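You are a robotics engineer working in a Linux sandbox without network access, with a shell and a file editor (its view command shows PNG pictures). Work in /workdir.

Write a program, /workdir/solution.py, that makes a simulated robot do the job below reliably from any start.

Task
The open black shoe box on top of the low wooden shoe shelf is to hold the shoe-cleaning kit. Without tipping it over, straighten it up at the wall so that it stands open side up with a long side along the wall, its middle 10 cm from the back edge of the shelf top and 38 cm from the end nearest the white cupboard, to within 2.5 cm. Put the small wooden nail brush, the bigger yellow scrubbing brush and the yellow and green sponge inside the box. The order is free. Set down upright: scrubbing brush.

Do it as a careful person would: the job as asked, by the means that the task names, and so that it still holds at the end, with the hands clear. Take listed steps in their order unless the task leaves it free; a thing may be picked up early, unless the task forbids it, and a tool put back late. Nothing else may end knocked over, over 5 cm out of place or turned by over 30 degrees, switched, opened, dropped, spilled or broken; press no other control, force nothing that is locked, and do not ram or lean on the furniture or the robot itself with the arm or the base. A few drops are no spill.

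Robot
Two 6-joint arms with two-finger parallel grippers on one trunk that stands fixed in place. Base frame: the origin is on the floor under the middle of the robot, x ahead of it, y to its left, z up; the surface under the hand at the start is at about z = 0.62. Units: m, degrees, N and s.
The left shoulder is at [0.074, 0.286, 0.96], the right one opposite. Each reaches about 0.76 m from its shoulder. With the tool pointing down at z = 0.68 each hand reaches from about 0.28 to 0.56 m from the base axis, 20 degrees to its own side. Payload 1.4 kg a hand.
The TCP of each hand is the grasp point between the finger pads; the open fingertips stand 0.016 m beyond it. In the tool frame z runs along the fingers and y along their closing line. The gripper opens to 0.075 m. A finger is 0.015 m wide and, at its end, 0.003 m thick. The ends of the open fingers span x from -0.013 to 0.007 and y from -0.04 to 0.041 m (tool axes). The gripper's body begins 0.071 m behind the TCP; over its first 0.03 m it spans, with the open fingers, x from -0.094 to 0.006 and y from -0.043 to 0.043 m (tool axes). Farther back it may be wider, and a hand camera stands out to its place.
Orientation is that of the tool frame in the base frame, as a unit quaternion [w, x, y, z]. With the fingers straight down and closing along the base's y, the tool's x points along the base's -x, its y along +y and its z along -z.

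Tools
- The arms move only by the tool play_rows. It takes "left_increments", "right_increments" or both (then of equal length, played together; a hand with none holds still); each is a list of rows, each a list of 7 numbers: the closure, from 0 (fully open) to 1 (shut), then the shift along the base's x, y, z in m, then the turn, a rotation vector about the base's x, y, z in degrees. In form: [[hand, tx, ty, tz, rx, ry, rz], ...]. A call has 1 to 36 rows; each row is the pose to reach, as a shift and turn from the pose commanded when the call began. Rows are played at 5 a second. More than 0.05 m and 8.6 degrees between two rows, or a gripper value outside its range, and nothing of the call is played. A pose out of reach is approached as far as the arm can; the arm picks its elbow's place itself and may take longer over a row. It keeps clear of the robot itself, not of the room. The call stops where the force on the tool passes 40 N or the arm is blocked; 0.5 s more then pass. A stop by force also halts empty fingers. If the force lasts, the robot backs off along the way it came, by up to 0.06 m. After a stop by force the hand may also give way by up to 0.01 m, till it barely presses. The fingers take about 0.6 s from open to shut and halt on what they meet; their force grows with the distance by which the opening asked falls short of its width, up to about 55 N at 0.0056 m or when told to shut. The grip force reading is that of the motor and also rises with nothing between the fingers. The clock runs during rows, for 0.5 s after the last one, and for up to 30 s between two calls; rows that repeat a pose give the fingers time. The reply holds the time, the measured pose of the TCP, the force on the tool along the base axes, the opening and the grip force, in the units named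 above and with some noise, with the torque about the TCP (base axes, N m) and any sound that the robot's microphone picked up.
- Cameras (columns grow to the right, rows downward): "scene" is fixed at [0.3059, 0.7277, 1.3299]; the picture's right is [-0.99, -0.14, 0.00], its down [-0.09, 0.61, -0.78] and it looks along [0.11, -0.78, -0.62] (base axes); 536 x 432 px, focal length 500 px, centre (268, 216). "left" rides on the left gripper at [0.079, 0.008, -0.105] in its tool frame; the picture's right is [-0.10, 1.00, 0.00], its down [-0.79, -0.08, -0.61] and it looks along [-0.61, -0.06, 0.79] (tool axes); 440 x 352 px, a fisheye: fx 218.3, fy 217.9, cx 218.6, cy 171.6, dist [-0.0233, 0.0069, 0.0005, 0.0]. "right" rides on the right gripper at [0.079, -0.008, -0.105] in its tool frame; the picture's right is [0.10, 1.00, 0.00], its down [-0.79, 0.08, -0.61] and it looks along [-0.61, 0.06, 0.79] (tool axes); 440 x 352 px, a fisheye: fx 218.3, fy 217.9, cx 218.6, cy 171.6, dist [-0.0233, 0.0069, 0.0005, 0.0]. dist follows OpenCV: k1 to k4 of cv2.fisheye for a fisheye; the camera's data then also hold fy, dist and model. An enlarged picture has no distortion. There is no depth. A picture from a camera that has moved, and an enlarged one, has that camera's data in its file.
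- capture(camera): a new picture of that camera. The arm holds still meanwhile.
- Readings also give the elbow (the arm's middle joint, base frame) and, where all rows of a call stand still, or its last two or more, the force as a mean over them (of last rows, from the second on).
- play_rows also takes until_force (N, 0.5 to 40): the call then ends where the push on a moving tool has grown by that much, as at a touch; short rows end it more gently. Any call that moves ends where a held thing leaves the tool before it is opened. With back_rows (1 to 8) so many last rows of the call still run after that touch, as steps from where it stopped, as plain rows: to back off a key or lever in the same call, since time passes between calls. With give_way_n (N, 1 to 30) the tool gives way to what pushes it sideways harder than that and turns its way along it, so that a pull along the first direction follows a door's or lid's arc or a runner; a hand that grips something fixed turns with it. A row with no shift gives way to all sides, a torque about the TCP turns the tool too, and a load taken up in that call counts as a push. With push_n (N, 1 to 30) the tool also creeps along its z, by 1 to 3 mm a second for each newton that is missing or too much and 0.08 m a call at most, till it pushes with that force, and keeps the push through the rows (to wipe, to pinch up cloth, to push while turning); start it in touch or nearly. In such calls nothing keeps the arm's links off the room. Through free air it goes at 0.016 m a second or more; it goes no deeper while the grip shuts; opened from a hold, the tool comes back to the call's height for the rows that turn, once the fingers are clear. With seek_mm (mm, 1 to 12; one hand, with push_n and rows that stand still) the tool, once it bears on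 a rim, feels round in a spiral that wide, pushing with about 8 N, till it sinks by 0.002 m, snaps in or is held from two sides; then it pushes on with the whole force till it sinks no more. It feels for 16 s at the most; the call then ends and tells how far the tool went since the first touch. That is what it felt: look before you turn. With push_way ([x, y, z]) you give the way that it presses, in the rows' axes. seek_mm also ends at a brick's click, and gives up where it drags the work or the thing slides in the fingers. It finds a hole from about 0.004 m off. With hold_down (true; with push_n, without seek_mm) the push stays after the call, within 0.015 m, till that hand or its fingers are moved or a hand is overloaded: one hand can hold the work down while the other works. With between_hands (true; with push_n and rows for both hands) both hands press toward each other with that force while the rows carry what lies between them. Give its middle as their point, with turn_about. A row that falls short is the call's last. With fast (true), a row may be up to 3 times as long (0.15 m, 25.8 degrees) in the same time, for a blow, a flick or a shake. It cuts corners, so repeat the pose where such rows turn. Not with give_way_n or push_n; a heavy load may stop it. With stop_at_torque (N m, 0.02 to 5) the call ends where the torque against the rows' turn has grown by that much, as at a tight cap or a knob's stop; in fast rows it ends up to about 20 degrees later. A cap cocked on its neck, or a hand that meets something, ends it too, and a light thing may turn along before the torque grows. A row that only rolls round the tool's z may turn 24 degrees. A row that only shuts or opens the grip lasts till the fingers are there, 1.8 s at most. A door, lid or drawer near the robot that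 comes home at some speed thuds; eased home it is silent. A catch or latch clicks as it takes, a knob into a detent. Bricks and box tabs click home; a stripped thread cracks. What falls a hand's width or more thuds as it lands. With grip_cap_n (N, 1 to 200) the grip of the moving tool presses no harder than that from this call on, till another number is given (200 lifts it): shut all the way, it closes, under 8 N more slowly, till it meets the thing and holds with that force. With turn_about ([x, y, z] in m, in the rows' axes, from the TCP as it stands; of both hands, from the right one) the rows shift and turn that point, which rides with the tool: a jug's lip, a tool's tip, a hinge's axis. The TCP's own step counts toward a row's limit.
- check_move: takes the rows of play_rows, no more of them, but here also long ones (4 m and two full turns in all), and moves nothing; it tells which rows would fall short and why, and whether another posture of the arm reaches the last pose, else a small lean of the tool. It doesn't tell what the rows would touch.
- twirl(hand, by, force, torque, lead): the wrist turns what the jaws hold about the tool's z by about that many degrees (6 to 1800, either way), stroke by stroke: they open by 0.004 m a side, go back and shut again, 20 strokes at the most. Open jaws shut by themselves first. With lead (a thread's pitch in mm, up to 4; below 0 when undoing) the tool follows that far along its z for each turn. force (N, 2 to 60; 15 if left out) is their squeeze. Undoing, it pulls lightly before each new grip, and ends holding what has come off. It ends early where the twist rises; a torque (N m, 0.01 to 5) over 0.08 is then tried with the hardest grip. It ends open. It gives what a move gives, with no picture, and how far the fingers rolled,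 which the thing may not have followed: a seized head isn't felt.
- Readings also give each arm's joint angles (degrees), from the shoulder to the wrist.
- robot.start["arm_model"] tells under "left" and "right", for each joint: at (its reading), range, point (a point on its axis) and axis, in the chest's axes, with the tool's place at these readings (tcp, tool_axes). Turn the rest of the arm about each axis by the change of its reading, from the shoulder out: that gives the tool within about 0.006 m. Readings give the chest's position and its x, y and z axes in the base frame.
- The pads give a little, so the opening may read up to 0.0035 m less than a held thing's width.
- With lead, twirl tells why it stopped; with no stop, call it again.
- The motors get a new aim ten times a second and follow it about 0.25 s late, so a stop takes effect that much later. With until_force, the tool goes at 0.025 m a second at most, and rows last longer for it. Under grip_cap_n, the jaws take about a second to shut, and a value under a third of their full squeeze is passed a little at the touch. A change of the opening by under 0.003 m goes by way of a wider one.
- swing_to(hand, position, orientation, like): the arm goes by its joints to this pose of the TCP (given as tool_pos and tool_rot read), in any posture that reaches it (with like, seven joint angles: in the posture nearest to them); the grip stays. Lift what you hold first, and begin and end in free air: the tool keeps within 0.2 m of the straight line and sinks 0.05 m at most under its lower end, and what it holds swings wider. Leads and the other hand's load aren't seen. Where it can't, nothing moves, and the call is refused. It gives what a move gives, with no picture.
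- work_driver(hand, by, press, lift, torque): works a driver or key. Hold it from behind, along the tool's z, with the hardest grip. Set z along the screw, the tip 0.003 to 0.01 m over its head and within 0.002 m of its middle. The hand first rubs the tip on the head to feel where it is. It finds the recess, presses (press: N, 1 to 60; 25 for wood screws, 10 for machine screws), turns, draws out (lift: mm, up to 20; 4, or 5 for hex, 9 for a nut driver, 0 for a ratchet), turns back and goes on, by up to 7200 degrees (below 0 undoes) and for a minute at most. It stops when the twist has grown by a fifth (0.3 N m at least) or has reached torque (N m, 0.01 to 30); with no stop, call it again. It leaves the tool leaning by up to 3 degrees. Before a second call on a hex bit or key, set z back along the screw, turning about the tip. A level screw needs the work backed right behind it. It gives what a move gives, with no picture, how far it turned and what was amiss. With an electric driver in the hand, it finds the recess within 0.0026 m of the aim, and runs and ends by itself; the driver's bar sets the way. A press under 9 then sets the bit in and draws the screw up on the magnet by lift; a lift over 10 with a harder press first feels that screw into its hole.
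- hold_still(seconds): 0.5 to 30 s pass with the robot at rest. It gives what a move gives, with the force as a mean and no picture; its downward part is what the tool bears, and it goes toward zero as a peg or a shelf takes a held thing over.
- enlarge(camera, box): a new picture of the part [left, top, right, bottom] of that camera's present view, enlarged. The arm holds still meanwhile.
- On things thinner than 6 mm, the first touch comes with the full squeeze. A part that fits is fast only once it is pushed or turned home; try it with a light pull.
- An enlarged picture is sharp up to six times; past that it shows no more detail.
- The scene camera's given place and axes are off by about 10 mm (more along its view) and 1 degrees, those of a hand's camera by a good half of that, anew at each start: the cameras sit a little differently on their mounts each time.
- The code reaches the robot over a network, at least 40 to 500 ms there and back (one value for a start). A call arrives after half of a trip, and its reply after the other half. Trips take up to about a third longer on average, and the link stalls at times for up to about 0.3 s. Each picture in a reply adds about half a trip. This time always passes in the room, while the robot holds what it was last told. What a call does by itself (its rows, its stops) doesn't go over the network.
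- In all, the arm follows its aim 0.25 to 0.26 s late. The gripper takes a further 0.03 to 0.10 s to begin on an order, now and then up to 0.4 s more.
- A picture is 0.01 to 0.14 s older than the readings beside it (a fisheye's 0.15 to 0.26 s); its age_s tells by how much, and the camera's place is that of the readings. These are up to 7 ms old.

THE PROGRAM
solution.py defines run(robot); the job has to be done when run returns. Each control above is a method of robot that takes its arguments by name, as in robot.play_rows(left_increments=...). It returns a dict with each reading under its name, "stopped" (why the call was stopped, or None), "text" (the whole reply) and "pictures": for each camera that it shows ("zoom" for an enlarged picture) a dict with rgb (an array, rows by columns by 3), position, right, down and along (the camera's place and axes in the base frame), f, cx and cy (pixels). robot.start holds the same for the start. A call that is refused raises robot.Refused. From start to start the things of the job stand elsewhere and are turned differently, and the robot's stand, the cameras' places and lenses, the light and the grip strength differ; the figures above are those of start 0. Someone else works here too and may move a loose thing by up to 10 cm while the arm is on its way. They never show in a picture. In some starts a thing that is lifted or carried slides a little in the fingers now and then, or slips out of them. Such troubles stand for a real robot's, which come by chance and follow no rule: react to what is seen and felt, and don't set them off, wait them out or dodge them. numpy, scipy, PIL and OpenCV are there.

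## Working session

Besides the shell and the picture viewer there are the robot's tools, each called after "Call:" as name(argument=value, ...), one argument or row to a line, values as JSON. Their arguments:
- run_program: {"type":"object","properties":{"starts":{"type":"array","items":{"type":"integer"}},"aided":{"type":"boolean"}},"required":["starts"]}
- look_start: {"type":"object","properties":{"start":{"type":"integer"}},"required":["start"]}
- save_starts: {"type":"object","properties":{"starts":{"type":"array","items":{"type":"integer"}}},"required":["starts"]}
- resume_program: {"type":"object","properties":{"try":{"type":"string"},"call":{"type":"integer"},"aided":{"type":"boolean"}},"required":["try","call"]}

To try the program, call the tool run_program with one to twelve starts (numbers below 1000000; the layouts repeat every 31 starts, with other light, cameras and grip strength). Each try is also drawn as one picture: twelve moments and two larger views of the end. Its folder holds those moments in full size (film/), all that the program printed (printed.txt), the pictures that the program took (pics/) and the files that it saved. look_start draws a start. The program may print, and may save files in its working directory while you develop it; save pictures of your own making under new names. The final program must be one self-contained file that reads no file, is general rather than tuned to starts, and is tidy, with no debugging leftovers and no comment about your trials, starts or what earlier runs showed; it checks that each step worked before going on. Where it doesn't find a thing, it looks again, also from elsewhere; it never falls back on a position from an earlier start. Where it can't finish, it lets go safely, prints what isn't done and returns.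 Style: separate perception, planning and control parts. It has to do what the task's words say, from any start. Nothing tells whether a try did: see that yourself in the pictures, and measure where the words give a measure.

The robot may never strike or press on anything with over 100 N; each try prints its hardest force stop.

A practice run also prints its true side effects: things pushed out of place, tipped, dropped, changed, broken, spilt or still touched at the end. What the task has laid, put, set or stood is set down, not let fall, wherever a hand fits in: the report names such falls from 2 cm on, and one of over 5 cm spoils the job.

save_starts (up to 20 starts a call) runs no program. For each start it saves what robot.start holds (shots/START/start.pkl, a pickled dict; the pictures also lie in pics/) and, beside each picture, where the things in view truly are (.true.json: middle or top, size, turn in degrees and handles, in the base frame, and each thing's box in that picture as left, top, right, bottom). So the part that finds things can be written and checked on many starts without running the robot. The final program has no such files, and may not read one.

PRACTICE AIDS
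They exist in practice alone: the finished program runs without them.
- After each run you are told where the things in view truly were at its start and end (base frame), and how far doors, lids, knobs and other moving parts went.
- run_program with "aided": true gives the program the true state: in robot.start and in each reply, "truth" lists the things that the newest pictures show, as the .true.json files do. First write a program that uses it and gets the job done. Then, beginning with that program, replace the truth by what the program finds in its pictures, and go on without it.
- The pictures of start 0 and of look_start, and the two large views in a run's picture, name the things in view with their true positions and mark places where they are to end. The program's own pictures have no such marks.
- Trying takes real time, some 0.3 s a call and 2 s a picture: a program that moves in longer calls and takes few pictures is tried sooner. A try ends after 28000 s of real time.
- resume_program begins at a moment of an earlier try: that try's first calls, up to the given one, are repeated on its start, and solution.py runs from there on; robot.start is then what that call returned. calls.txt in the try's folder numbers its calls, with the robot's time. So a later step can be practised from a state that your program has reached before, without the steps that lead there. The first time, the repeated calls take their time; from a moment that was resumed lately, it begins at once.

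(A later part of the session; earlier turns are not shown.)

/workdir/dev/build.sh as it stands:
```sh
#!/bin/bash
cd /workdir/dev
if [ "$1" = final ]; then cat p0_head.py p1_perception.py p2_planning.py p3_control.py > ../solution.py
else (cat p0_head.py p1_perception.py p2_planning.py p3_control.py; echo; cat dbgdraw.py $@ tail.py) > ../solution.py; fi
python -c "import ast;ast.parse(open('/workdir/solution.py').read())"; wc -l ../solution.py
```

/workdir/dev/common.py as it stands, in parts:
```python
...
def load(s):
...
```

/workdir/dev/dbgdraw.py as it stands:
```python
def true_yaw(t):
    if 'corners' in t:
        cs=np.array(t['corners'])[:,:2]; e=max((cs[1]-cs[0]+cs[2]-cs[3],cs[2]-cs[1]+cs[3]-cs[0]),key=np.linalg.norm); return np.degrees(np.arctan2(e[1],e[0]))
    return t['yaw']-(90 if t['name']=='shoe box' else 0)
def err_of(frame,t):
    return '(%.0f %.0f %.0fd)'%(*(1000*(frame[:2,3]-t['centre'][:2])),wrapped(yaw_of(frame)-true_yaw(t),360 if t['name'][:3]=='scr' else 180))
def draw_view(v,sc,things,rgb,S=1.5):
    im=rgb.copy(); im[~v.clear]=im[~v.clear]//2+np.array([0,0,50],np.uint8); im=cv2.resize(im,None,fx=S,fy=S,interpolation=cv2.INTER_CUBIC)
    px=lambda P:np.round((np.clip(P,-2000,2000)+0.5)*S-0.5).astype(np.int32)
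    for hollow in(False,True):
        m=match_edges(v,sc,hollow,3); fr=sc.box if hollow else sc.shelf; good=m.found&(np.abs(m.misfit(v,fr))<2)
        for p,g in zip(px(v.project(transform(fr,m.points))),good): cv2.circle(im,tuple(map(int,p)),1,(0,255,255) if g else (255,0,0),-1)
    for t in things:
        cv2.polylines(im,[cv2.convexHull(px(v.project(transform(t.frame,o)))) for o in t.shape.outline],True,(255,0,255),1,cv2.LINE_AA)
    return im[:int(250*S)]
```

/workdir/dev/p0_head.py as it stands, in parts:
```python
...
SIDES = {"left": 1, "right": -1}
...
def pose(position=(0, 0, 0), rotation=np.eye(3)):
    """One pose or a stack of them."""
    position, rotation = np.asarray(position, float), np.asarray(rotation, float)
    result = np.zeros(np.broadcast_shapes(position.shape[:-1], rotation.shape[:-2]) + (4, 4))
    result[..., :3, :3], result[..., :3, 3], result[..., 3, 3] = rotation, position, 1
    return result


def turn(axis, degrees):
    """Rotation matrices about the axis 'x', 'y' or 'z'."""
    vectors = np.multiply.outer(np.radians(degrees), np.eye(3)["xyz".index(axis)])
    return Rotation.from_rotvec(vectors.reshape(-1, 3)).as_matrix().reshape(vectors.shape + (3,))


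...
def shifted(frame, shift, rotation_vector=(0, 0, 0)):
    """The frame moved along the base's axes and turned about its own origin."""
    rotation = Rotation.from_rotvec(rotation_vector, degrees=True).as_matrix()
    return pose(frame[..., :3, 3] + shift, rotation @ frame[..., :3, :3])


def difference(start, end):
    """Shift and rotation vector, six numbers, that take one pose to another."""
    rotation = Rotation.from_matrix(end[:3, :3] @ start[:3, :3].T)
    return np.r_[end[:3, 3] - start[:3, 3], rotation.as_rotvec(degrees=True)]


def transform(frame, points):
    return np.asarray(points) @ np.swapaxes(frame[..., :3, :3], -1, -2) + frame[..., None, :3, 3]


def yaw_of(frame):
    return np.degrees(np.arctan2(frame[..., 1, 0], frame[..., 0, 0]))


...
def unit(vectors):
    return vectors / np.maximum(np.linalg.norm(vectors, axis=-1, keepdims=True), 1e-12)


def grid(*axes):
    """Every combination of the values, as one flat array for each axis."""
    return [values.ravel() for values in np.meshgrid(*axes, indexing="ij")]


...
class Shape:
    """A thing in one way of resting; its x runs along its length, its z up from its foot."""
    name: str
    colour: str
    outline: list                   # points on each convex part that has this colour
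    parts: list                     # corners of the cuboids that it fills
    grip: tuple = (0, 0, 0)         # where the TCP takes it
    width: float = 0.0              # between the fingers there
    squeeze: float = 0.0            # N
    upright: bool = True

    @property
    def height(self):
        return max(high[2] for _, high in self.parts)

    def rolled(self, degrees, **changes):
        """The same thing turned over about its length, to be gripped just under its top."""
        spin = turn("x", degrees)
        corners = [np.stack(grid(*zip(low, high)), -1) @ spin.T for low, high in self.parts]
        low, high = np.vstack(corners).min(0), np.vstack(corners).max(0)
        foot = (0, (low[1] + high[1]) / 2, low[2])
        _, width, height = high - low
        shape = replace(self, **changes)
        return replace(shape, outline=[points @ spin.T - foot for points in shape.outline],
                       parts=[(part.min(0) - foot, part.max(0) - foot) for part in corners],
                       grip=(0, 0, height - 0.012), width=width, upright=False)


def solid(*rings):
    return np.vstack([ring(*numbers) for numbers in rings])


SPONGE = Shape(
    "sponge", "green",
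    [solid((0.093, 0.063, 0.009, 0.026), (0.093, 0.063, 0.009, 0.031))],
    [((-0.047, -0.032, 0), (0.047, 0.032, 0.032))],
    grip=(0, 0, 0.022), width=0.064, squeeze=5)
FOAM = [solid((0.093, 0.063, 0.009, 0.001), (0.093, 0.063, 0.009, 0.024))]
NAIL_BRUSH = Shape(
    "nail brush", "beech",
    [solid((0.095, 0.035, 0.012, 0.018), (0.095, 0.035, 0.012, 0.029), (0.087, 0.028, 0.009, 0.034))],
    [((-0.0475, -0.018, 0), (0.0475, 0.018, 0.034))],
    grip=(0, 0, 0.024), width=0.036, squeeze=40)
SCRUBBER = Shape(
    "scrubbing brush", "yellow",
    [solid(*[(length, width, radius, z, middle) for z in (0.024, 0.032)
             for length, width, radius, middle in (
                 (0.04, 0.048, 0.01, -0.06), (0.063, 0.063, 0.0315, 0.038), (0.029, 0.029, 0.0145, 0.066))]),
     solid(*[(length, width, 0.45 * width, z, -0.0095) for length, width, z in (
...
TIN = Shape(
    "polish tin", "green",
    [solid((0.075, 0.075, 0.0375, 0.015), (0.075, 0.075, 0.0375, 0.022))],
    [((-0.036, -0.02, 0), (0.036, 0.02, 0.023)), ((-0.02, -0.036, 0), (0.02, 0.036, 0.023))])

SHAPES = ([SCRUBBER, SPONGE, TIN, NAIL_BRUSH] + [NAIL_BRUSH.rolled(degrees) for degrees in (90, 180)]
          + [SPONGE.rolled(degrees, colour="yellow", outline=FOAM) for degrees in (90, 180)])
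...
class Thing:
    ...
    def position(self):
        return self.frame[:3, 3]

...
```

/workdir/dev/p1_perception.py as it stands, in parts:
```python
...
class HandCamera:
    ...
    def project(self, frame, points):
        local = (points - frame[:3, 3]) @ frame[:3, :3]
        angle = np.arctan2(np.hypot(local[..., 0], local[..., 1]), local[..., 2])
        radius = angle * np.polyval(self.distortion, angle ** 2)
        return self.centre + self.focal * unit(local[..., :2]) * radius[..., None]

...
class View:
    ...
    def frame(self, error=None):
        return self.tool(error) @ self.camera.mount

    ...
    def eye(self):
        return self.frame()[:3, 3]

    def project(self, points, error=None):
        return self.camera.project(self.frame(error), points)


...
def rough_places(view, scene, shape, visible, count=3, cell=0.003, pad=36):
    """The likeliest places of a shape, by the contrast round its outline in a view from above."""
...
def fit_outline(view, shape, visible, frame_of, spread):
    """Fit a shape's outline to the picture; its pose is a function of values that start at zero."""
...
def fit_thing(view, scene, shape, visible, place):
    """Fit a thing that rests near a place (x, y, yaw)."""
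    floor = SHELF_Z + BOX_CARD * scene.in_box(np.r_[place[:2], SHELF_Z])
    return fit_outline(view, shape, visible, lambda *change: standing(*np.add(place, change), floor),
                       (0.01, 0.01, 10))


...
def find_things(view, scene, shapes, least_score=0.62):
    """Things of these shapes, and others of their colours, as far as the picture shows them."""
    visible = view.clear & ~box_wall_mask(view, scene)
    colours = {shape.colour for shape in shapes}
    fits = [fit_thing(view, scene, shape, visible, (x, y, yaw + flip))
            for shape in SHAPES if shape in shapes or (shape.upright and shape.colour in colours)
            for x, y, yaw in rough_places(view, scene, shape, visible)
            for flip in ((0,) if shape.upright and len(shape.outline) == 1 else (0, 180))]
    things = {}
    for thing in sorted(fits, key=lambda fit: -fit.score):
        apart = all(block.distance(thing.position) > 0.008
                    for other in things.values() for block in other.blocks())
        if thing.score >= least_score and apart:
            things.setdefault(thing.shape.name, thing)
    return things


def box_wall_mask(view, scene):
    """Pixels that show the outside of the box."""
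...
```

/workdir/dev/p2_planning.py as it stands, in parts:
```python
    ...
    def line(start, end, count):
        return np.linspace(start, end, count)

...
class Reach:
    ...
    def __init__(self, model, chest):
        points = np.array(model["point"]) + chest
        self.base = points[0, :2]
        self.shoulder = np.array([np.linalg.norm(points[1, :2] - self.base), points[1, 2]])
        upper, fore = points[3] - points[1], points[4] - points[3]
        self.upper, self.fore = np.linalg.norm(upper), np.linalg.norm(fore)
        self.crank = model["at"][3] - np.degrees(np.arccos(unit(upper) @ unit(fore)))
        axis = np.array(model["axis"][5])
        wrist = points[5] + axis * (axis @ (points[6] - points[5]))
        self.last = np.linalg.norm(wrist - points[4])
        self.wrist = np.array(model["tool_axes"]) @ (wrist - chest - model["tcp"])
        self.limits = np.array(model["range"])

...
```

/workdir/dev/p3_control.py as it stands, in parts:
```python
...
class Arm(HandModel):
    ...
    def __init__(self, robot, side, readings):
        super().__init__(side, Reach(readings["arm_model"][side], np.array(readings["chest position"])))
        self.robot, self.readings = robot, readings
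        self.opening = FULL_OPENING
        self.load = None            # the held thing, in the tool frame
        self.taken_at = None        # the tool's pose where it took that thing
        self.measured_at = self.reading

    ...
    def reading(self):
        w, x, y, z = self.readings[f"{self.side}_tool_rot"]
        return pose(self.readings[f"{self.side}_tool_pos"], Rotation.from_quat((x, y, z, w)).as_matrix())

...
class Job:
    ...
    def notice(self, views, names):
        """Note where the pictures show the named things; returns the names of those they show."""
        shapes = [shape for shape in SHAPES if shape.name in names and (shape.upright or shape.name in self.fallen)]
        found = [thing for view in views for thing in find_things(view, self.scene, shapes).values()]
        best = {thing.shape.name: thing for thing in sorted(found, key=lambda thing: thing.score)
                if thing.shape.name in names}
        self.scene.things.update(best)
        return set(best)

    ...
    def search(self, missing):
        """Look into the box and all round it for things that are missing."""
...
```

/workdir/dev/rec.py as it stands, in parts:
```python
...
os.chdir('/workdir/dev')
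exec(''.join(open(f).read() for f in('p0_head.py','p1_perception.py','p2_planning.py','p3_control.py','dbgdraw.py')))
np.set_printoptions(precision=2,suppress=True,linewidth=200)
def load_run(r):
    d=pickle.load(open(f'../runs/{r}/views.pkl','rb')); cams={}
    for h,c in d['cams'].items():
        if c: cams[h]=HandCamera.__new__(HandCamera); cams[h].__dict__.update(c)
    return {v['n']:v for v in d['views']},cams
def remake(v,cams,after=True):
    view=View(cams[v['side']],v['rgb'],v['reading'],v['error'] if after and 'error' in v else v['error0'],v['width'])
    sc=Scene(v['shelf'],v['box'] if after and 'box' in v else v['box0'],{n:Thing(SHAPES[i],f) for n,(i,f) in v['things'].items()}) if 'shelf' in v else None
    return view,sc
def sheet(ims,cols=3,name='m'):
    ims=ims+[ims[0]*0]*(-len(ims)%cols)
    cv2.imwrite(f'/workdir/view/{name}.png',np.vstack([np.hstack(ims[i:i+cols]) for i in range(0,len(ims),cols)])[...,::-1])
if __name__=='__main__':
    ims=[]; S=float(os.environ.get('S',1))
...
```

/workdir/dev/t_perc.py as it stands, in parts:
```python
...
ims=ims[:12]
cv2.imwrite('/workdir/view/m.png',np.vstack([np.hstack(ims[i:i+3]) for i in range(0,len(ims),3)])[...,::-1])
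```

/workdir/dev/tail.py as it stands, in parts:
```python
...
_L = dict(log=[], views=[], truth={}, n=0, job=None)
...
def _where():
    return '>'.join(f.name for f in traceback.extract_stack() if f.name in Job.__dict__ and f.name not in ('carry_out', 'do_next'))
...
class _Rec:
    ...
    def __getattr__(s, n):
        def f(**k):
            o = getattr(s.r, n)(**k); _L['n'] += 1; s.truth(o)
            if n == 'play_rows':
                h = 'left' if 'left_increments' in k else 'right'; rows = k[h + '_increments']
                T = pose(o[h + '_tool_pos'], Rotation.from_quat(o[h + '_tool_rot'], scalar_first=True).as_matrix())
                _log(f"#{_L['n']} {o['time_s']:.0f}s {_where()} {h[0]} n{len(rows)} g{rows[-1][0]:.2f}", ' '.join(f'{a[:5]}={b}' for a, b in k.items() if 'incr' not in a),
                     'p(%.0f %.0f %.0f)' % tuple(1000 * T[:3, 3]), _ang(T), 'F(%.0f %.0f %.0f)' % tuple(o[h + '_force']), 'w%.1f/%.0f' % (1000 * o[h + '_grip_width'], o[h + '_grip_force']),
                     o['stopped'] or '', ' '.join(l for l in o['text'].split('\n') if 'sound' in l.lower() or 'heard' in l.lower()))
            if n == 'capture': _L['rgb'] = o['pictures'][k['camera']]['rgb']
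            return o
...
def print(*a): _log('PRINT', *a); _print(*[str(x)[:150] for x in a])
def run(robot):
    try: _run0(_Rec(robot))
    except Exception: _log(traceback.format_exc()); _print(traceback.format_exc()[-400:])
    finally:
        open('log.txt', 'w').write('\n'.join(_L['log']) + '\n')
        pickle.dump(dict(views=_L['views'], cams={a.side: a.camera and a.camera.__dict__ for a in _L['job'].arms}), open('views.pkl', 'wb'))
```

```bash
cd /workdir/dev; cat > /tmp/a.py <<'E'
exec(open('/workdir/dev/rec.py').read().split("if __name")[0])
for d in sorted(glob.glob('../runs/009_*')):
    V,c=load_run(d[8:]); out=[]
    prev=None
    for n,v in V.items():
        if v['where'].endswith('release>look'):
            shape=SHAPES[prev['load'][0]]
            view,sc=remake(v,c); pl=sc.things[shape.name].frame
            t=fit_thing(view,sc,shape,view.clear&~box_wall_mask(view,sc),(*pl[:2,3],yaw_of(pl)))
            out.append('#%d %s %.2f (%.0f %.0f %.0f)'%(n,shape.name[:3],t.score,*(1000*difference(pl,t.frame)[:2]),difference(pl,t.frame)[5]))
        prev=v
    print(d[12:],*out)
E
python /tmp/a.py
```

```text
start11 #39 spo 0.80 (1 -3 1) #92 nai 0.84 (-1 -0 -1) #124 scr 0.68 (-2 -4 -0)
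start12 #55 spo 0.64 (3 3 1) #86 nai 0.56 (1 5 -0) #117 scr 0.59 (-0 2 -1)
start13 #38 spo 0.98 (4 3 1) #69 nai 0.72 (2 4 -0) #100 scr 0.72 (2 -0 -0)
start14 #54 spo 0.86 (2 0 -0) #85 nai 0.66 (-0 2 1)
start15 #39 spo 0.74 (-0 -1 1) #70 nai 0.70 (2 -1 0) #104 scr 0.87 (-1 -1 1)
start16 #39 spo 0.68 (0 -3 0) #71 nai 0.84 (-1 1 -0) #102 scr 0.62 (-3 2 0)
start17 #39 spo 0.82 (0 -1 0) #71 nai 0.70 (2 -1 -1) #102 scr 0.67 (-0 -0 -0)
start18 #39 spo 1.00 (-1 -2 1) #71 nai 0.68 (2 1 0) #103 scr 0.76 (-4 3 0)
start19 #38 spo 0.69 (2 1 -1) #70 nai 0.79 (-2 1 1) #101 scr 0.73 (-4 0 0)
start5 #39 spo 0.78 (2 -1 -0) #71 nai 0.70 (4 2 0) #103 scr 0.76 (-1 -3 -1)
```

```bash
cd /workdir/dev; head -5 ../runs/009_start19/calls.txt | cut -c1-300; python - <<'E'
import re
s=open('tail.py').read()
s=s.replace("            if n == 'capture':","                _L.setdefault('moves', []).append(dict(side=h, rows=np.array(rows), T=T, q=o[h + '_joint angles'], F=o[h + '_force'], stopped=o['stopped'], where=_where()))\n            if n == 'capture':")
s=s.replace("pickle.dump(dict(views=_L['views'],","pickle.dump(dict(moves=_L.get('moves'), start={k: v for k, v in robot.start.items() if k != 'pictures'}, views=_L['views'],")
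open('tail.py','w').write(s)
E
./build.sh
```

```text
1 2.4 s play_rows
2 2.5 s capture
3 4.9 s play_rows
4 7.4 s play_rows
5 7.5 s capture
1610 ../solution.py
```

Call:
run_program(
  starts=[50,45],
  aided=true,
)

```text
start 50: the program ran to its end; ended at 213 s after 128 calls; force stops 0; side effects: none; picture: runs/011_start50/film.png
truly, at the start (base frame, m): shoe box middle [0.502, 0.007, 0.678], turned 105.0 degrees; shoe shelf top top [0.475, -0.05, 0.62], turned -90.0 degrees; nail brush middle [0.404, -0.246, 0.637], turned -51.0 degrees; shoe box top [0.502, 0.007, 0.624], turned 105.0 degrees; scrubbing brush middle [0.498, 0.242, 0.662], turned -174.0 degrees; sponge middle [0.372, -0.39, 0.636]; shoe dryer door middle [0.432, 0.751, 0.985], turned to 0.0 degrees (shut 0.0, open 110.0); shoe dryer knob middle [0.493, 0.736, 0.829], turned to 0.0 degrees (shut 0.0, open 90.0); neutral polish lid middle [0.529, -0.37, 0.639], turned 0.0 degrees; neutral shoe polish tin middle [0.529, -0.37, 0.63], turned 0.0 degrees
truly, at the end (base frame, m): shoe box middle [0.543, -0.05, 0.678], turned 91.0 degrees; shoe shelf top top [0.475, -0.05, 0.62], turned -90.0 degrees; nail brush middle [0.516, -0.017, 0.641], turned 91.0 degrees; shoe box top [0.543, -0.05, 0.624], turned 91.0 degrees; scrubbing brush middle [0.58, 0.004, 0.666], turned 91.0 degrees; sponge middle [0.538, -0.139, 0.64]; neutral polish lid middle [0.529, -0.37, 0.639], turned 0.0 degrees; neutral shoe polish tin middle [0.529, -0.37, 0.63], turned 0.0 degrees
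truly, parts that move: shoe dryer door turns from 0 (shut) to 110 (open) degrees: 0 at the start, 0 to 0 on the way, 0 at the end; shoe dryer knob turns from 0 (shut) to 90 (open) degrees: 0 at the start, 0 to 0 on the way, 0 at the end; pedal bin lid turns from 0 (shut) to 94 (open) degrees: -0 at the start, -0 to -0 on the way, -0 at the end

start 45: the program ran to its end; ended at 246 s after 144 calls; force stops 0; side effects: sponge was dropped, not set down; picture: runs/011_start45/film.png
truly, at the start (base frame, m): shoe box middle [0.543, 0.05, 0.678], turned 105.0 degrees; shoe shelf top top [0.525, -0.05, 0.62], turned -90.0 degrees; nail brush middle [0.452, -0.203, 0.637], turned -115.0 degrees; shoe box top [0.543, 0.05, 0.624], turned 105.0 degrees; scrubbing brush middle [0.487, 0.286, 0.662], turned 0.0 degrees; sponge middle [0.462, -0.329, 0.636]; shoe dryer door middle [0.482, 0.751, 0.985], turned to 0.0 degrees (shut 0.0, open 110.0); shoe dryer knob middle [0.543, 0.736, 0.829], turned to 0.0 degrees (shut 0.0, open 90.0)
truly, at the end (base frame, m): shoe box middle [0.577, -0.05, 0.678], turned 91.0 degrees; shoe shelf top top [0.525, -0.05, 0.62], turned -90.0 degrees; nail brush middle [0.552, -0.017, 0.641], turned -90.0 degrees; shoe box top [0.577, -0.05, 0.624], turned 91.0 degrees; scrubbing brush middle [0.612, 0.014, 0.666], turned -89.0 degrees; sponge middle [0.434, -0.361, 0.636]; neutral polish lid middle [0.62, -0.344, 0.639], turned 0.0 degrees; neutral shoe polish tin middle [0.62, -0.344, 0.63], turned 0.0 degrees
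truly, parts that move: shoe dryer door turns from 0 (shut) to 110 (open) degrees: 0 at the start, 0 to 0 on the way, 0 at the end; shoe dryer knob turns from 0 (shut) to 90 (open) degrees: 0 at the start, 0 to 0 on the way, 0 at the end; pedal bin lid turns from 0 (shut) to 94 (open) degrees: -0 at the start, -0 to -0 on the way, -0 at the end
```

```bash
cd /workdir/dev; grep -B2 -A4 'release r n3 g0.00' ../runs/011_start45/log.txt | head -8 | cut -c1-150; cat > t_fric.py <<'E'
exec(open('/workdir/dev/rec.py').read().split("if __name")[0])
import matplotlib; matplotlib.use('Agg'); import matplotlib.pyplot as plt
def fk(model,chest,q):
    T=np.eye(4); J=[]
    for p,a,d in zip(np.array(model['point'])+chest,np.array(model['axis']),np.subtract(q,model['at'])):
        R=Rotation.from_rotvec(unit(a)*d,degrees=True).as_matrix()
        J.append((transform(T,[p])[0],T[:3,:3]@a)); T=T@pose(p-R@p,R)
    tool=T@pose(np.add(model['tcp'],chest),Rotation.from_matrix(np.array(model['tool_axes']).T).as_matrix())
    J=np.array([np.r_[np.radians(np.cross(a,tool[:3,3]-p)),a] for p,a in J]).T
    return tool,J
if __name__=='__main__':
  fig,ax=plt.subplots(4,6,figsize=(18,9)); r=0
  for run_ in sys.argv[1:]:
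    d=pickle.load(open(f'../runs/{run_}/views.pkl','rb')); st=d['start']; chest=np.array(st['chest position'])
    for side in SIDES:
        m=st['arm_model'][side]
        cmd=pose(st[side+'_tool_pos'],Rotation.from_quat(st[side+'_tool_rot'],scalar_first=True).as_matrix()); q0=np.array(st[side+'_joint angles']); qc0=q0
        X=[];Y=[]
        for mv in d['moves']:
            if mv['side']!=side: continue
            if mv['stopped']: break
            cmd=shifted(cmd,mv['rows'][-1,1:4],mv['rows'][-1,4:]); q=np.array(mv['q'])
            T,J=fk(m,chest,q); J[:,2]=0
            lag=np.linalg.lstsq(J,difference(mv['T'],cmd),rcond=None)[0]
            X.append(q+lag-qc0);Y.append(lag); qc0=q+lag
        X=np.array(X);Y=np.array(Y)
        for c,j in enumerate((0,1,3,4,5,6)):
            ax[r,c].scatter(np.arcsinh(X[:,j]),Y[:,j],c=np.arange(len(X)),s=10); ax[r,c].set_title(f'{run_} {side} j{j}',fontsize=8); ax[r,c].grid()
        r+=1
  plt.tight_layout(); plt.savefig('/workdir/view/m.png',dpi=80)
E
python t_fric.py 011_start50 011_start45
```

```text
#50 86s pack>put r n5 g1.00  p(467 -30 654) 92/-7/-10 F(-8 -6 5) w50.9/6  
  #51 look e(3 -8 -1|-1.1 0.5 -2.0) agree 0.40 0.44 box (-1 1 0d)
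#52 88s pack>put>release r n3 g0.00  p(467 -29 655) 92/-7/-10 F(1 0 -1) w74.9/0  
#53 90s pack>put>release r n5 g0.00  p(463 -34 674) 92/-7/-8 F(4 3 -3) w74.9/0  
  #54 look e(4 -8 -2|-1.3 0.5 -1.9) agree 1.00 1.00 box (-1 1 0d)
#55 93s pack>put>release r n9 g0.00  p(462 -37 798) 92/-8/-8 F(0 1 -2) w74.9/0  
#56 94s pack>put>release r n3 g0.00  p(462 -37 798) 92/-8/-8 F(2 0 -2) w74.9/0  
#57 98s survey>travel r n17 g0.00  p(409 -351 965) 2/8/0 F(-0 1 -2) w74.9/0  Traceback (most recent call last):
  File "/workdir/dev/t_fric.py", line 2, in <module>
    import matplotlib; matplotlib.use('Agg'); import matplotlib.pyplot as plt
    ^^^^^^^^^^^^^^^^^
ModuleNotFoundError: No module named 'matplotlib'
```

View /workdir/view/m.png

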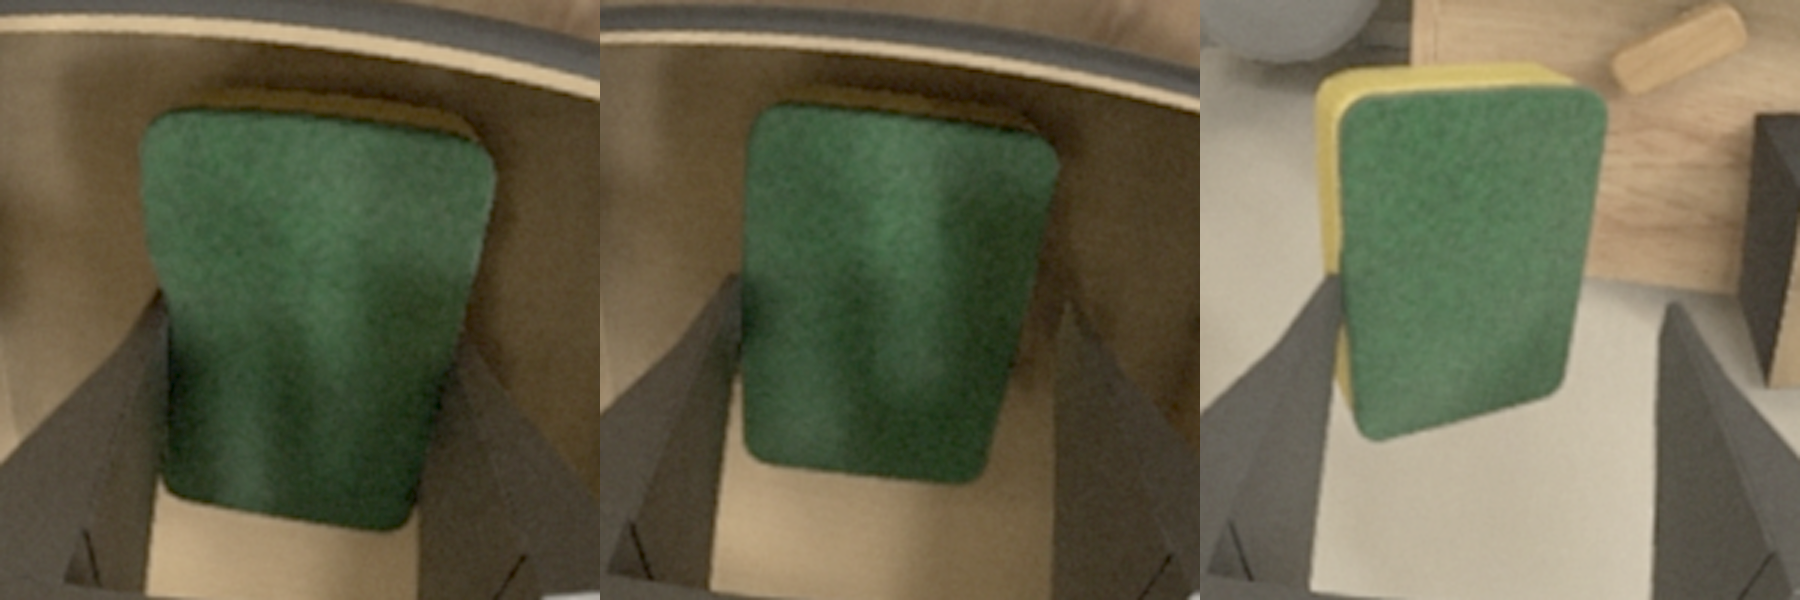

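```bash
cd /workdir/dev; python - <<'E'
s=open('t_fric.py').read()
s=s.replace("import matplotlib; matplotlib.use('Agg'); import matplotlib.pyplot as plt\n","""def scat(x,y,title,xr=5,yr=2):
    im=np.full((200,260,3),255,np.uint8)
    for g in np.arange(-yr,yr,0.5): cv2.line(im,(0,int(100-g/yr*100)),(260,int(100-g/yr*100)),(200,200,200) if g else (0,0,0))
    cv2.line(im,(130,0),(130,200),(0,0,0)); cv2.rectangle(im,(0,0),(259,199),(0,0,0))
    for k,(a,b) in enumerate(zip(x,y)): cv2.circle(im,(int(130+a/xr*130),int(100-np.clip(b/yr,-1,1)*100)),2,(int(255*k/len(x)),0,int(255-255*k/len(x))),-1)
    cv2.putText(im,title,(2,12),0,0.4,(0,0,0)); return im
""").replace("fig,ax=plt.subplots(4,6,figsize=(18,9)); r=0","ims=[]; r=0")
import re
s=re.sub(r"ax\[r,c\].scatter.*","ims.append(scat(np.arcsinh(X[:,j]),Y[:,j],f'{run_} {side} j{j}'))",s)
s=re.sub(r"plt.tight.*","sheet(ims,6)",s)
open('t_fric.py','w').write(s)
E
python t_fric.py 011_start50 011_start45
```

```text
(no output)
```

View /workdir/view/m.png

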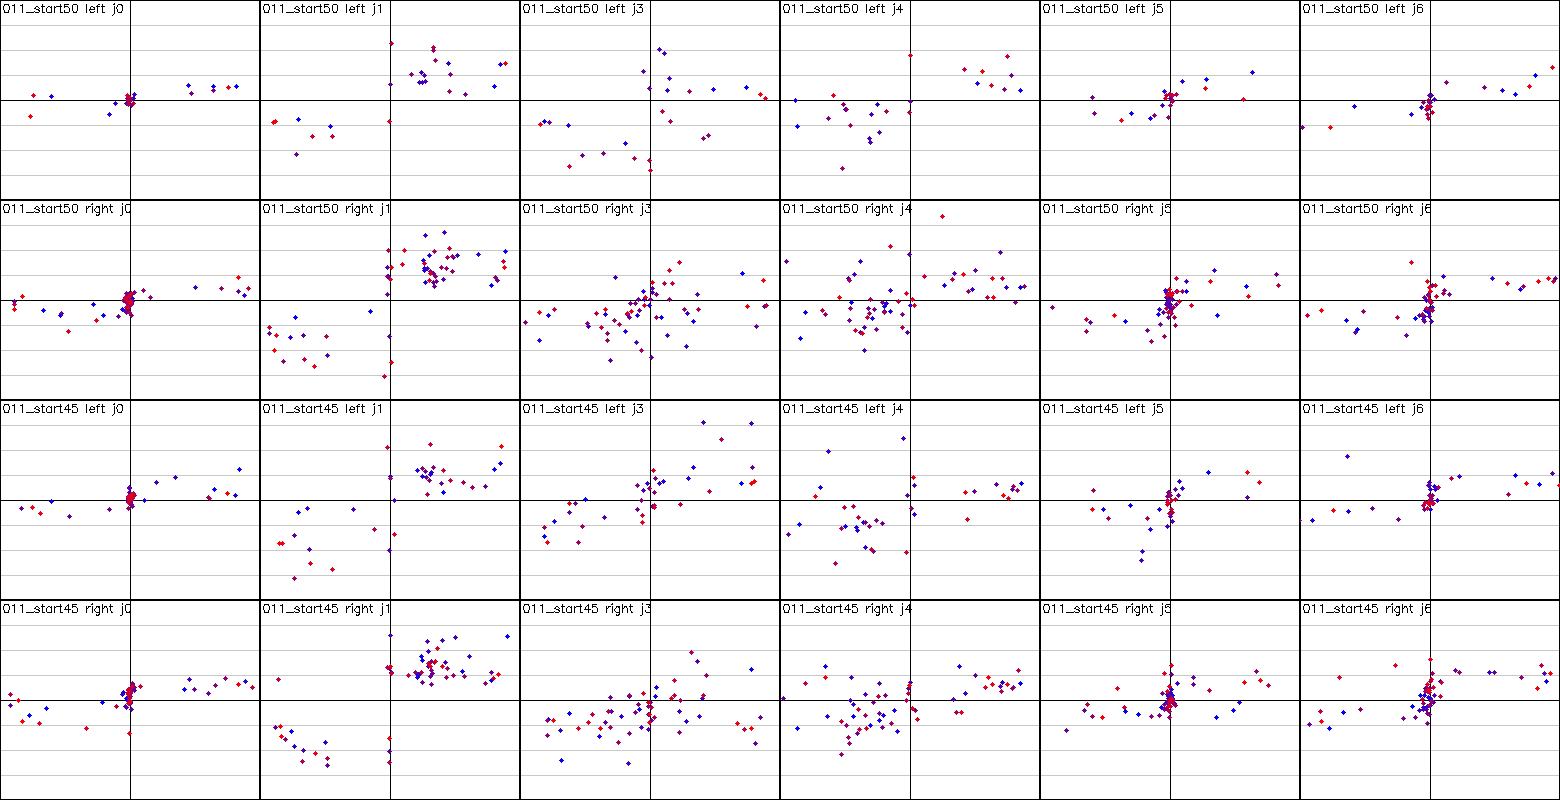

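```bash
cd /workdir/dev; ls ../runs/010_start19/pics | head -3; cat > /tmp/a.py <<'E'
exec(open('/workdir/dev/rec.py').read().split("if __name")[0])
V,c=load_run('011_start45')
f=sorted(glob.glob('../runs/010_start19/pics/*right.png'))
print(f[:3])
ims=[V[n]['rgb'] for n in (51,54,59)]+[cv2.imread(f[-5])[...,::-1]]
ims=[cv2.resize(i[70:250,130:310],None,fx=2.2,fy=2.2,interpolation=cv2.INTER_CUBIC) for i in ims]
ims=[np.clip(300*(i/255.)**0.6,0,255).astype(np.uint8) for i in ims]
sheet(ims,4)
E
python /tmp/a.py
```

```text
044_right.json
044_right.png
046_right.json
['../runs/010_start19/pics/044_right.png', '../runs/010_start19/pics/046_right.png', '../runs/010_start19/pics/049_right.png']
```

View /workdir/view/m.png

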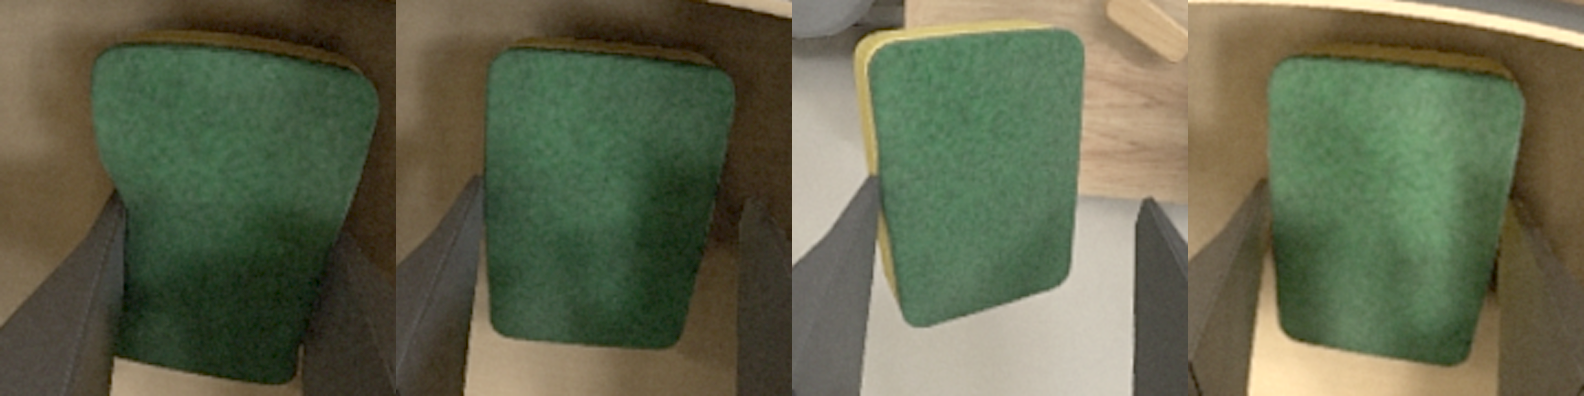

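```bash
cd /workdir/dev; cat > /tmp/b.py <<'E'
import glob,re,numpy as np
R={}
for d in sorted(glob.glob('/workdir/runs/009_*')+glob.glob('/workdir/runs/011_*')):
    L=[l for l in open(d+'/log.txt').read().split('\n') if ' p(' in l]
    P=lambda s:np.array(re.search(r' p\((.*?)\)',s).group(1).split(),float)
    for a,b,c in zip(L,L[1:],L[2:]):
        if 'release' in b and 'release' not in a:
            side=1 if ' l n' in b else -1
            o=P(b)[:2]-(0.054,0.286*side); r=np.linalg.norm(o); o/=r
            dd=P(c)-P(b); R.setdefault(re.search(r' g(\S+)',b).group(1),[]).append((dd[:2]@o,dd[1]*o[0]-dd[0]*o[1],dd[2],r))
for k,v in R.items():
    v=np.array(v); print(k,'radial',np.sort(v[:,0]).round(0),'tang sd %.1f'%v[:,1].std(),'up',v[:,2].mean().round())
E
sed -i 's/o=P(b)\[:2\]-/o=P(b)[:2]\/1000-/' /tmp/b.py; python /tmp/b.py
```

```text
0.00 radial [-8. -6. -6. -5. -5. -5. -4. -2. -1. -1. -1. -0.] tang sd 0.5 up 22.0
0.33 radial [-6. -5. -4. -4. -4. -3. -3. -3. -2. -1.  0.  1.] tang sd 0.5 up 22.0
0.47 radial [-4. -4. -4. -3. -3. -2. -2. -1.  2.  3.  3.] tang sd 0.7 up 24.0
```

```bash
cd /workdir/dev; sed -n '/#10[0-9] /,$p' ../runs/009_start14/log.txt | head -32 | cut -c1-170; RAW=1 S=1.2 python rec.py 009_start14 $(python - <<'E'
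import pickle
d=pickle.load(open('/workdir/runs/009_start14/views.pkl','rb'))
print(*[v['n'] for v in d['views'] if v['n']>121 and v['side']=='left'][:3])
E
)
```

```text
#100 186s pack>take l n4 g0.33  p(477 286 691) -1/17/1 F(-3 -1 2) w50.0/0  
#101 188s pack>take l n3 g1.00 grip_=50 p(480 285 691) -1/17/0 F(-4 0 2) w25.2/49  
  #102 look e(1 -2 -1|-0.4 1.7 1.5) agree 0.81 0.66 box (-0 0 -0d)
#103 191s pack>put l n10 g1.00  p(480 284 808) -1/17/0 F(0 1 3) w0.0/0 stopped in row 8 (left hand): the held thing left the tool; the commanded pose is now the measured 
PRINT Setback: stopped in row 8 (left hand): the held thing left the tool; the commanded pose is now the measured one
#104 193s let_go l n3 g0.60  p(480 284 808) -1/17/0 F(-1 -0 2) w29.9/0  
#105 194s let_go l n4 g0.60  p(479 284 808) -1/17/0 F(-2 0 2) w29.9/0  
#106 196s let_go l n3 g0.00  p(479 284 808) -1/17/0 F(-1 -0 2) w74.9/0  
#107 199s survey>travel l n8 g0.00  p(405 260 950) -2/8/0 F(-1 1 -2) w74.9/0  
  #109 look e(-0 1 -2|-0.1 1.3 1.3) e(-1 -2 -0|0.5 -0.4 -1.8) agree 0.87 0.33 box (-0 1 -0d) | pol2 1.00 (621 -350 74d) | scr0 1.00 (-2 1 -0d)
#110 204s pack>take>travel l n10 g0.00  p(450 281 757) -1/19/0 F(1 0 1) w74.9/0  
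  #111 look e(1 -3 -2|-0.5 1.5 1.3) agree 0.98 0.94 box (-0 1 -0d) | scr0 1.00 (-2 0 0d)
#112 207s pack>take l n5 g0.33  p(472 286 752) -1/17/0 F(-4 -0 1) w49.7/0  
#113 208s pack>take l n4 g0.33  p(471 285 743) -1/17/0 F(-4 0 1) w49.7/0  
#114 210s pack>take l n4 g0.33  p(478 285 733) -1/18/0 F(-5 -0 3) w49.7/0  
  #115 look e(1 -3 -1|-0.4 1.5 1.4) agree 0.96 0.92 box (-0 1 -0d) | scr0 1.00 (-2 0 0d)
#116 213s pack>take l n4 g0.33  p(475 285 720) -1/18/1 F(-0 1 2) w49.7/0  
#117 214s pack>take l n4 g0.33  p(470 286 704) -1/17/1 F(-3 -1 2) w49.7/0  
#118 216s pack>take l n4 g0.33  p(473 286 692) -1/17/0 F(-1 -1 2) w49.7/0  
#119 218s pack>take l n3 g1.00 grip_=50 p(473 285 692) -1/17/0 F(-3 0 2) w25.6/51  
  #120 look e(1 -3 -1|-0.4 1.8 1.4) agree 0.85 0.71 box (-0 1 -0d)
#121 222s pack>put l n10 g1.00  p(471 286 837) -1/16/0 F(4 -1 -0) w0.0/29 stopped in row 10 (left hand): the held thing left the tool; the commanded pose is now the measu
PRINT Setback: stopped in row 10 (left hand): the held thing left the tool; the commanded pose is now the measured one
#122 224s let_go l n3 g0.60  p(471 285 837) -1/16/0 F(0 1 0) w29.9/0  
#123 226s let_go l n4 g0.60  p(471 285 837) -1/16/0 F(0 -0 0) w29.9/0  
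#124 228s let_go l n3 g0.00  p(471 285 837) -1/16/0 F(1 -0 1) w74.5/0  
#125 230s survey>travel l n7 g0.00  p(410 261 953) -2/9/0 F(-1 1 -4) w74.5/0  
  #127 look e(-0 3 -4|-0.4 1.3 1.1) e(-2 -2 0|0.5 -0.4 -1.9) agree 0.88 0.58 box (-1 1 0d) | pol2 1.00 (622 -346 27d) | scr MISSING
#128 235s survey>search>travel r n14 g0.00  p(454 -20 829) 2/10/0 F(-5 -4 -1) w74.9/0  
  #129 look e(2 -6 -0|-1.2 -0.4 -2.3) agree 0.98 0.97 box (-1 1 0d) | scr MISSING
#130 238s survey>search>travel r n7 g0.00  p(548 -95 828) 2/20/1 F(-5 -1 1) w74.9/0  
  #131 look e(0 -2 0|-0.6 0.0 -2.0) agree 0.69 0.47 box (-1 1 0d) | scr MISSING
```

View /workdir/view/m.png

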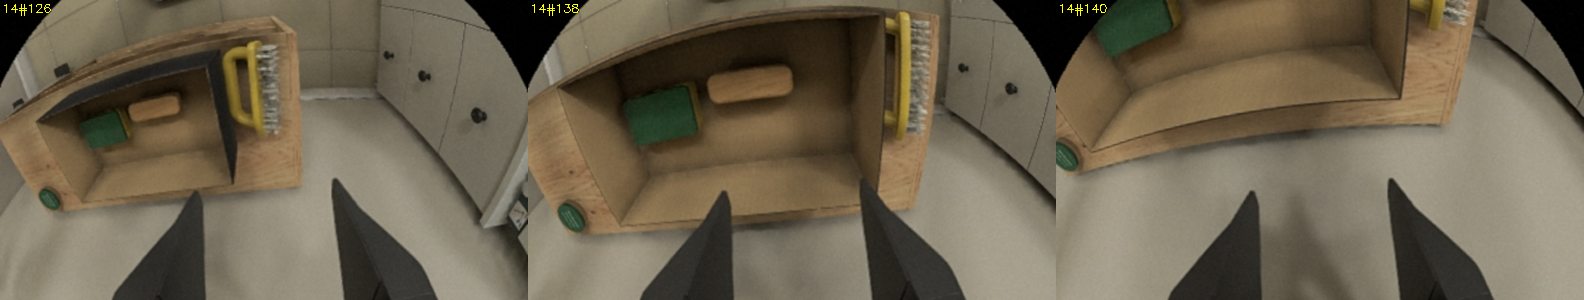

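```bash
cd /workdir/dev; mkdir -p old; cp p*.py old/; python - <<'E'
def sub(f,a,b):
    s=open(f).read(); assert s.count(a)==1,(f,a,s.count(a)); open(f,'w').write(s.replace(a,b))
def between(f,a,b,new):
    s=open(f).read(); i=s.index(a); j=s.index(b,i) if b else len(s); open(f,'w').write(s[:i]+new+s[j:])
f='p0_head.py'
sub(f,"    upright: bool = True\n","    roll: float = 0.0               # about its length, from upright\n")
between(f,"    def rolled(self","def solid",'''    def rolled(self, roll, **changes):
        """The same thing turned over about its length; the changes are given for it upright."""
        shape, spin = replace(self, roll=roll, **changes), turn("x", roll)
        corners = [np.stack(grid(*zip(low, high)), -1) @ spin.T for low, high in shape.parts]
        low, high = np.vstack(corners).min(0), np.vstack(corners).max(0)
        foot = (0, (low[1] + high[1]) / 2, low[2])
        return replace(shape, outline=[points @ spin.T - foot for points in shape.outline],
                       parts=[(part.min(0) - foot, part.max(0) - foot) for part in corners],
                       grip=spin @ shape.grip - foot)


''')
between(f,"SHAPES = (","KIT =",'''SHAPES = [
    SCRUBBER, SPONGE, TIN, NAIL_BRUSH,
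    SCRUBBER.rolled(110, grip=(0, 0.013, 0.017), width=0.034),
    SCRUBBER.rolled(-110, grip=(0, -0.013, 0.017), width=0.034),
    NAIL_BRUSH.rolled(90, grip=(0, 0.006, 0.017), width=0.034),
    NAIL_BRUSH.rolled(180, grip=(0, 0, 0.014)),
    SPONGE.rolled(90, grip=(0, 0.02, 0.016), width=0.032, colour="yellow", outline=FOAM),
    SPONGE.rolled(180, grip=(0, 0, 0.01), colour="yellow", outline=FOAM)]
''')
f='p1_perception.py'
sub(f,"(shape.upright and shape.colour in colours)","(not shape.roll and shape.colour in colours)")
sub(f,"((0,) if shape.upright and len(shape.outline) == 1 else (0, 180))","((0, 180) if shape.roll or shape is SCRUBBER else (0,))")
sub('p3_control.py',"(shape.upright or","(not shape.roll or")
E
cat > /tmp/a.py <<'E'
exec(open('/workdir/dev/rec.py').read().split("if __name")[0])
V,c=load_run('009_start14'); ims=[]
sh=[s for s in SHAPES if s.name==SCRUBBER.name]
for n,v in V.items():
    if n<105 or v['side']!='left' or n>175: continue
    view,sc=remake(v,c); vis=view.clear&~box_wall_mask(view,sc)
    out=[]
    for s in sh:
        f=[fit_thing(view,sc,s,vis,(x,y,yaw+fl)) for x,y,yaw in rough_places(view,sc,s,vis) for fl in (0,180)]
        if f: out.append(max(f,key=lambda t:t.score))
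    print(n,*['| %d %.2f (%.0f %.0f %.0f)'%(t.shape.roll,t.score,*(1000*t.position[:2]),yaw_of(t.frame)) for t in out])
    if out and len(ims)<3 and n>121 and max(t.score for t in out)>0.5: ims.append(draw_view(view,sc,[max(out,key=lambda t:t.score)],v['rgb'],1.4))
sheet(ims)
E
python /tmp/a.py
```

```text
108 | 0 1.00 (479 283 -0) | 110 0.50 (473 297 -5) | -110 0.52 (479 291 -175)
111 | 0 1.00 (479 282 0) | 110 0.44 (478 274 176) | -110 0.41 (478 290 -176)
115 | 0 1.00 (479 283 0) | 110 0.40 (501 271 176) | -110 0.43 (503 271 -3)
120 | 0 0.91 (479 283 0) | 110 0.44 (479 271 176) | -110 0.45 (533 267 -4)
126 | 0 0.61 (456 229 -6) | 110 0.65 (454 234 -2) | -110 0.59 (437 234 -180)
138 | 0 0.28 (431 230 -178) | 110 0.43 (454 248 0) | -110 0.29 (438 248 -178)
140 | 110 0.04 (463 254 -8) | -110 0.00 (455 218 38)
142 | 0 0.48 (428 228 -177) | 110 0.51 (456 232 -1) | -110 0.50 (437 232 -179)
144 | 0 0.36 (455 236 -169) | 110 0.39 (451 248 2)
147 | 0 0.63 (456 229 -177) | 110 0.67 (454 234 1) | -110 0.55 (437 233 -178)
160 | 0 0.64 (455 229 -3) | 110 0.53 (451 245 -1) | -110 0.39 (432 245 177)
163 | 0 0.60 (454 229 -179) | 110 0.51 (450 245 -2) | -110 0.38 (433 245 177)
```

View /workdir/view/m.png

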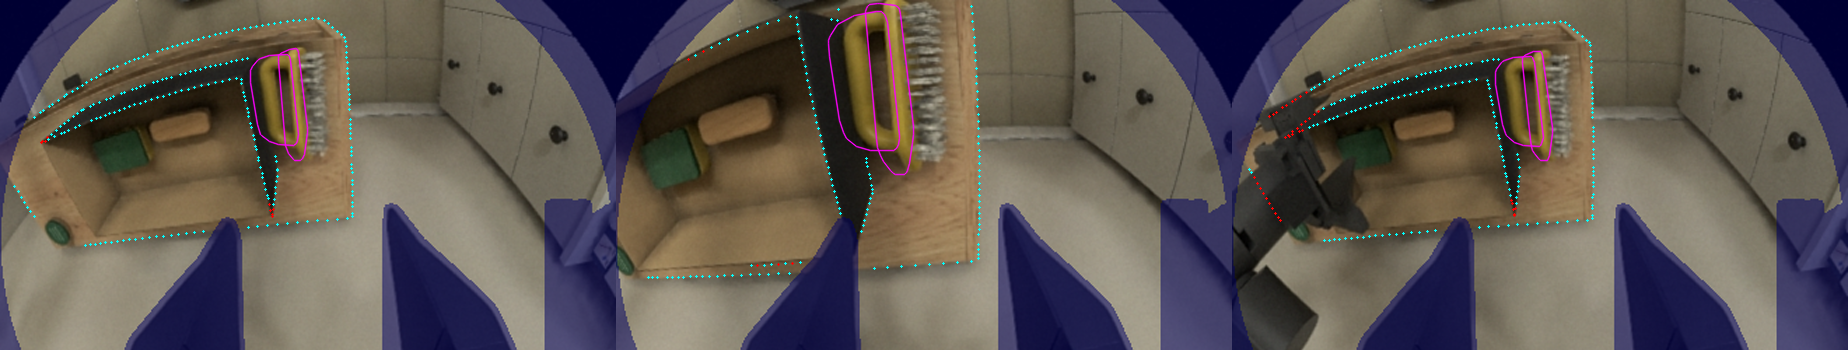

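```bash
cd /workdir/dev; cat > /tmp/a.py <<'E'
exec(open('/workdir/dev/rec.py').read().split("if __name")[0])
V,c=load_run('009_start14'); ims=[]
print(V[147]['truth']['scrubbing brush'])
for n in (126,147,160,163):
    v=V[n]; view,sc=remake(v,c)
    off=sc.shelf[:3,3]-v['truth']['shoe shelf top']['top']
    best=None
    for r0 in (85,95,105):
        F=lambda x,y,yaw,r,p: pose(np.array([.453+x,.246+y,.646])+off,turn('z',yaw)@turn('y',p)@turn('x',r0+r))@pose((0,0,-0.042))
        t=fit_outline(view,SCRUBBER,view.clear,F,(0.005,0.005,5,5,3))
        if best is None or t.score>best.score: best=t
    t=best; print(n,'%.2f'%t.score,1000*(transform(t.frame,[(0,0,.042)])[0]-off),Rotation.from_matrix(t.frame[:3,:3]).as_euler('ZYX',degrees=True))
    if n!=147:
        im=draw_view(view,sc,[t],v['rgb'],3); p=(view.project(transform(t.frame,[(0,0,.042)]))[0]*3).astype(int)
        ims.append(cv2.getRectSubPix(im,(450,500),tuple(map(float,p))))
sheet(ims)
E
python /tmp/a.py
```

```text
{'name': 'scrubbing brush', 'centre': [0.453, 0.246, 0.646], 'size': [0.163, 0.063, 0.084], 'yaw': -1.0, 'tilt': 106, 'foot_top_z': [0.599, 0.693], 'handles': [[0.444, 0.215, 0.636]]}
126 0.79 [448.87 245.09 646.  ] [-2.76 -7.52 92.86]
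147 0.88 [448.69 244.27 646.  ] [-1.81 -9.03 87.1 ]
160 0.84 [447.51 245.13 646.  ] [-2.59 -8.3  88.3 ]
163 0.82 [447.32 244.9  646.  ] [-2.31 -8.63 94.94]
```

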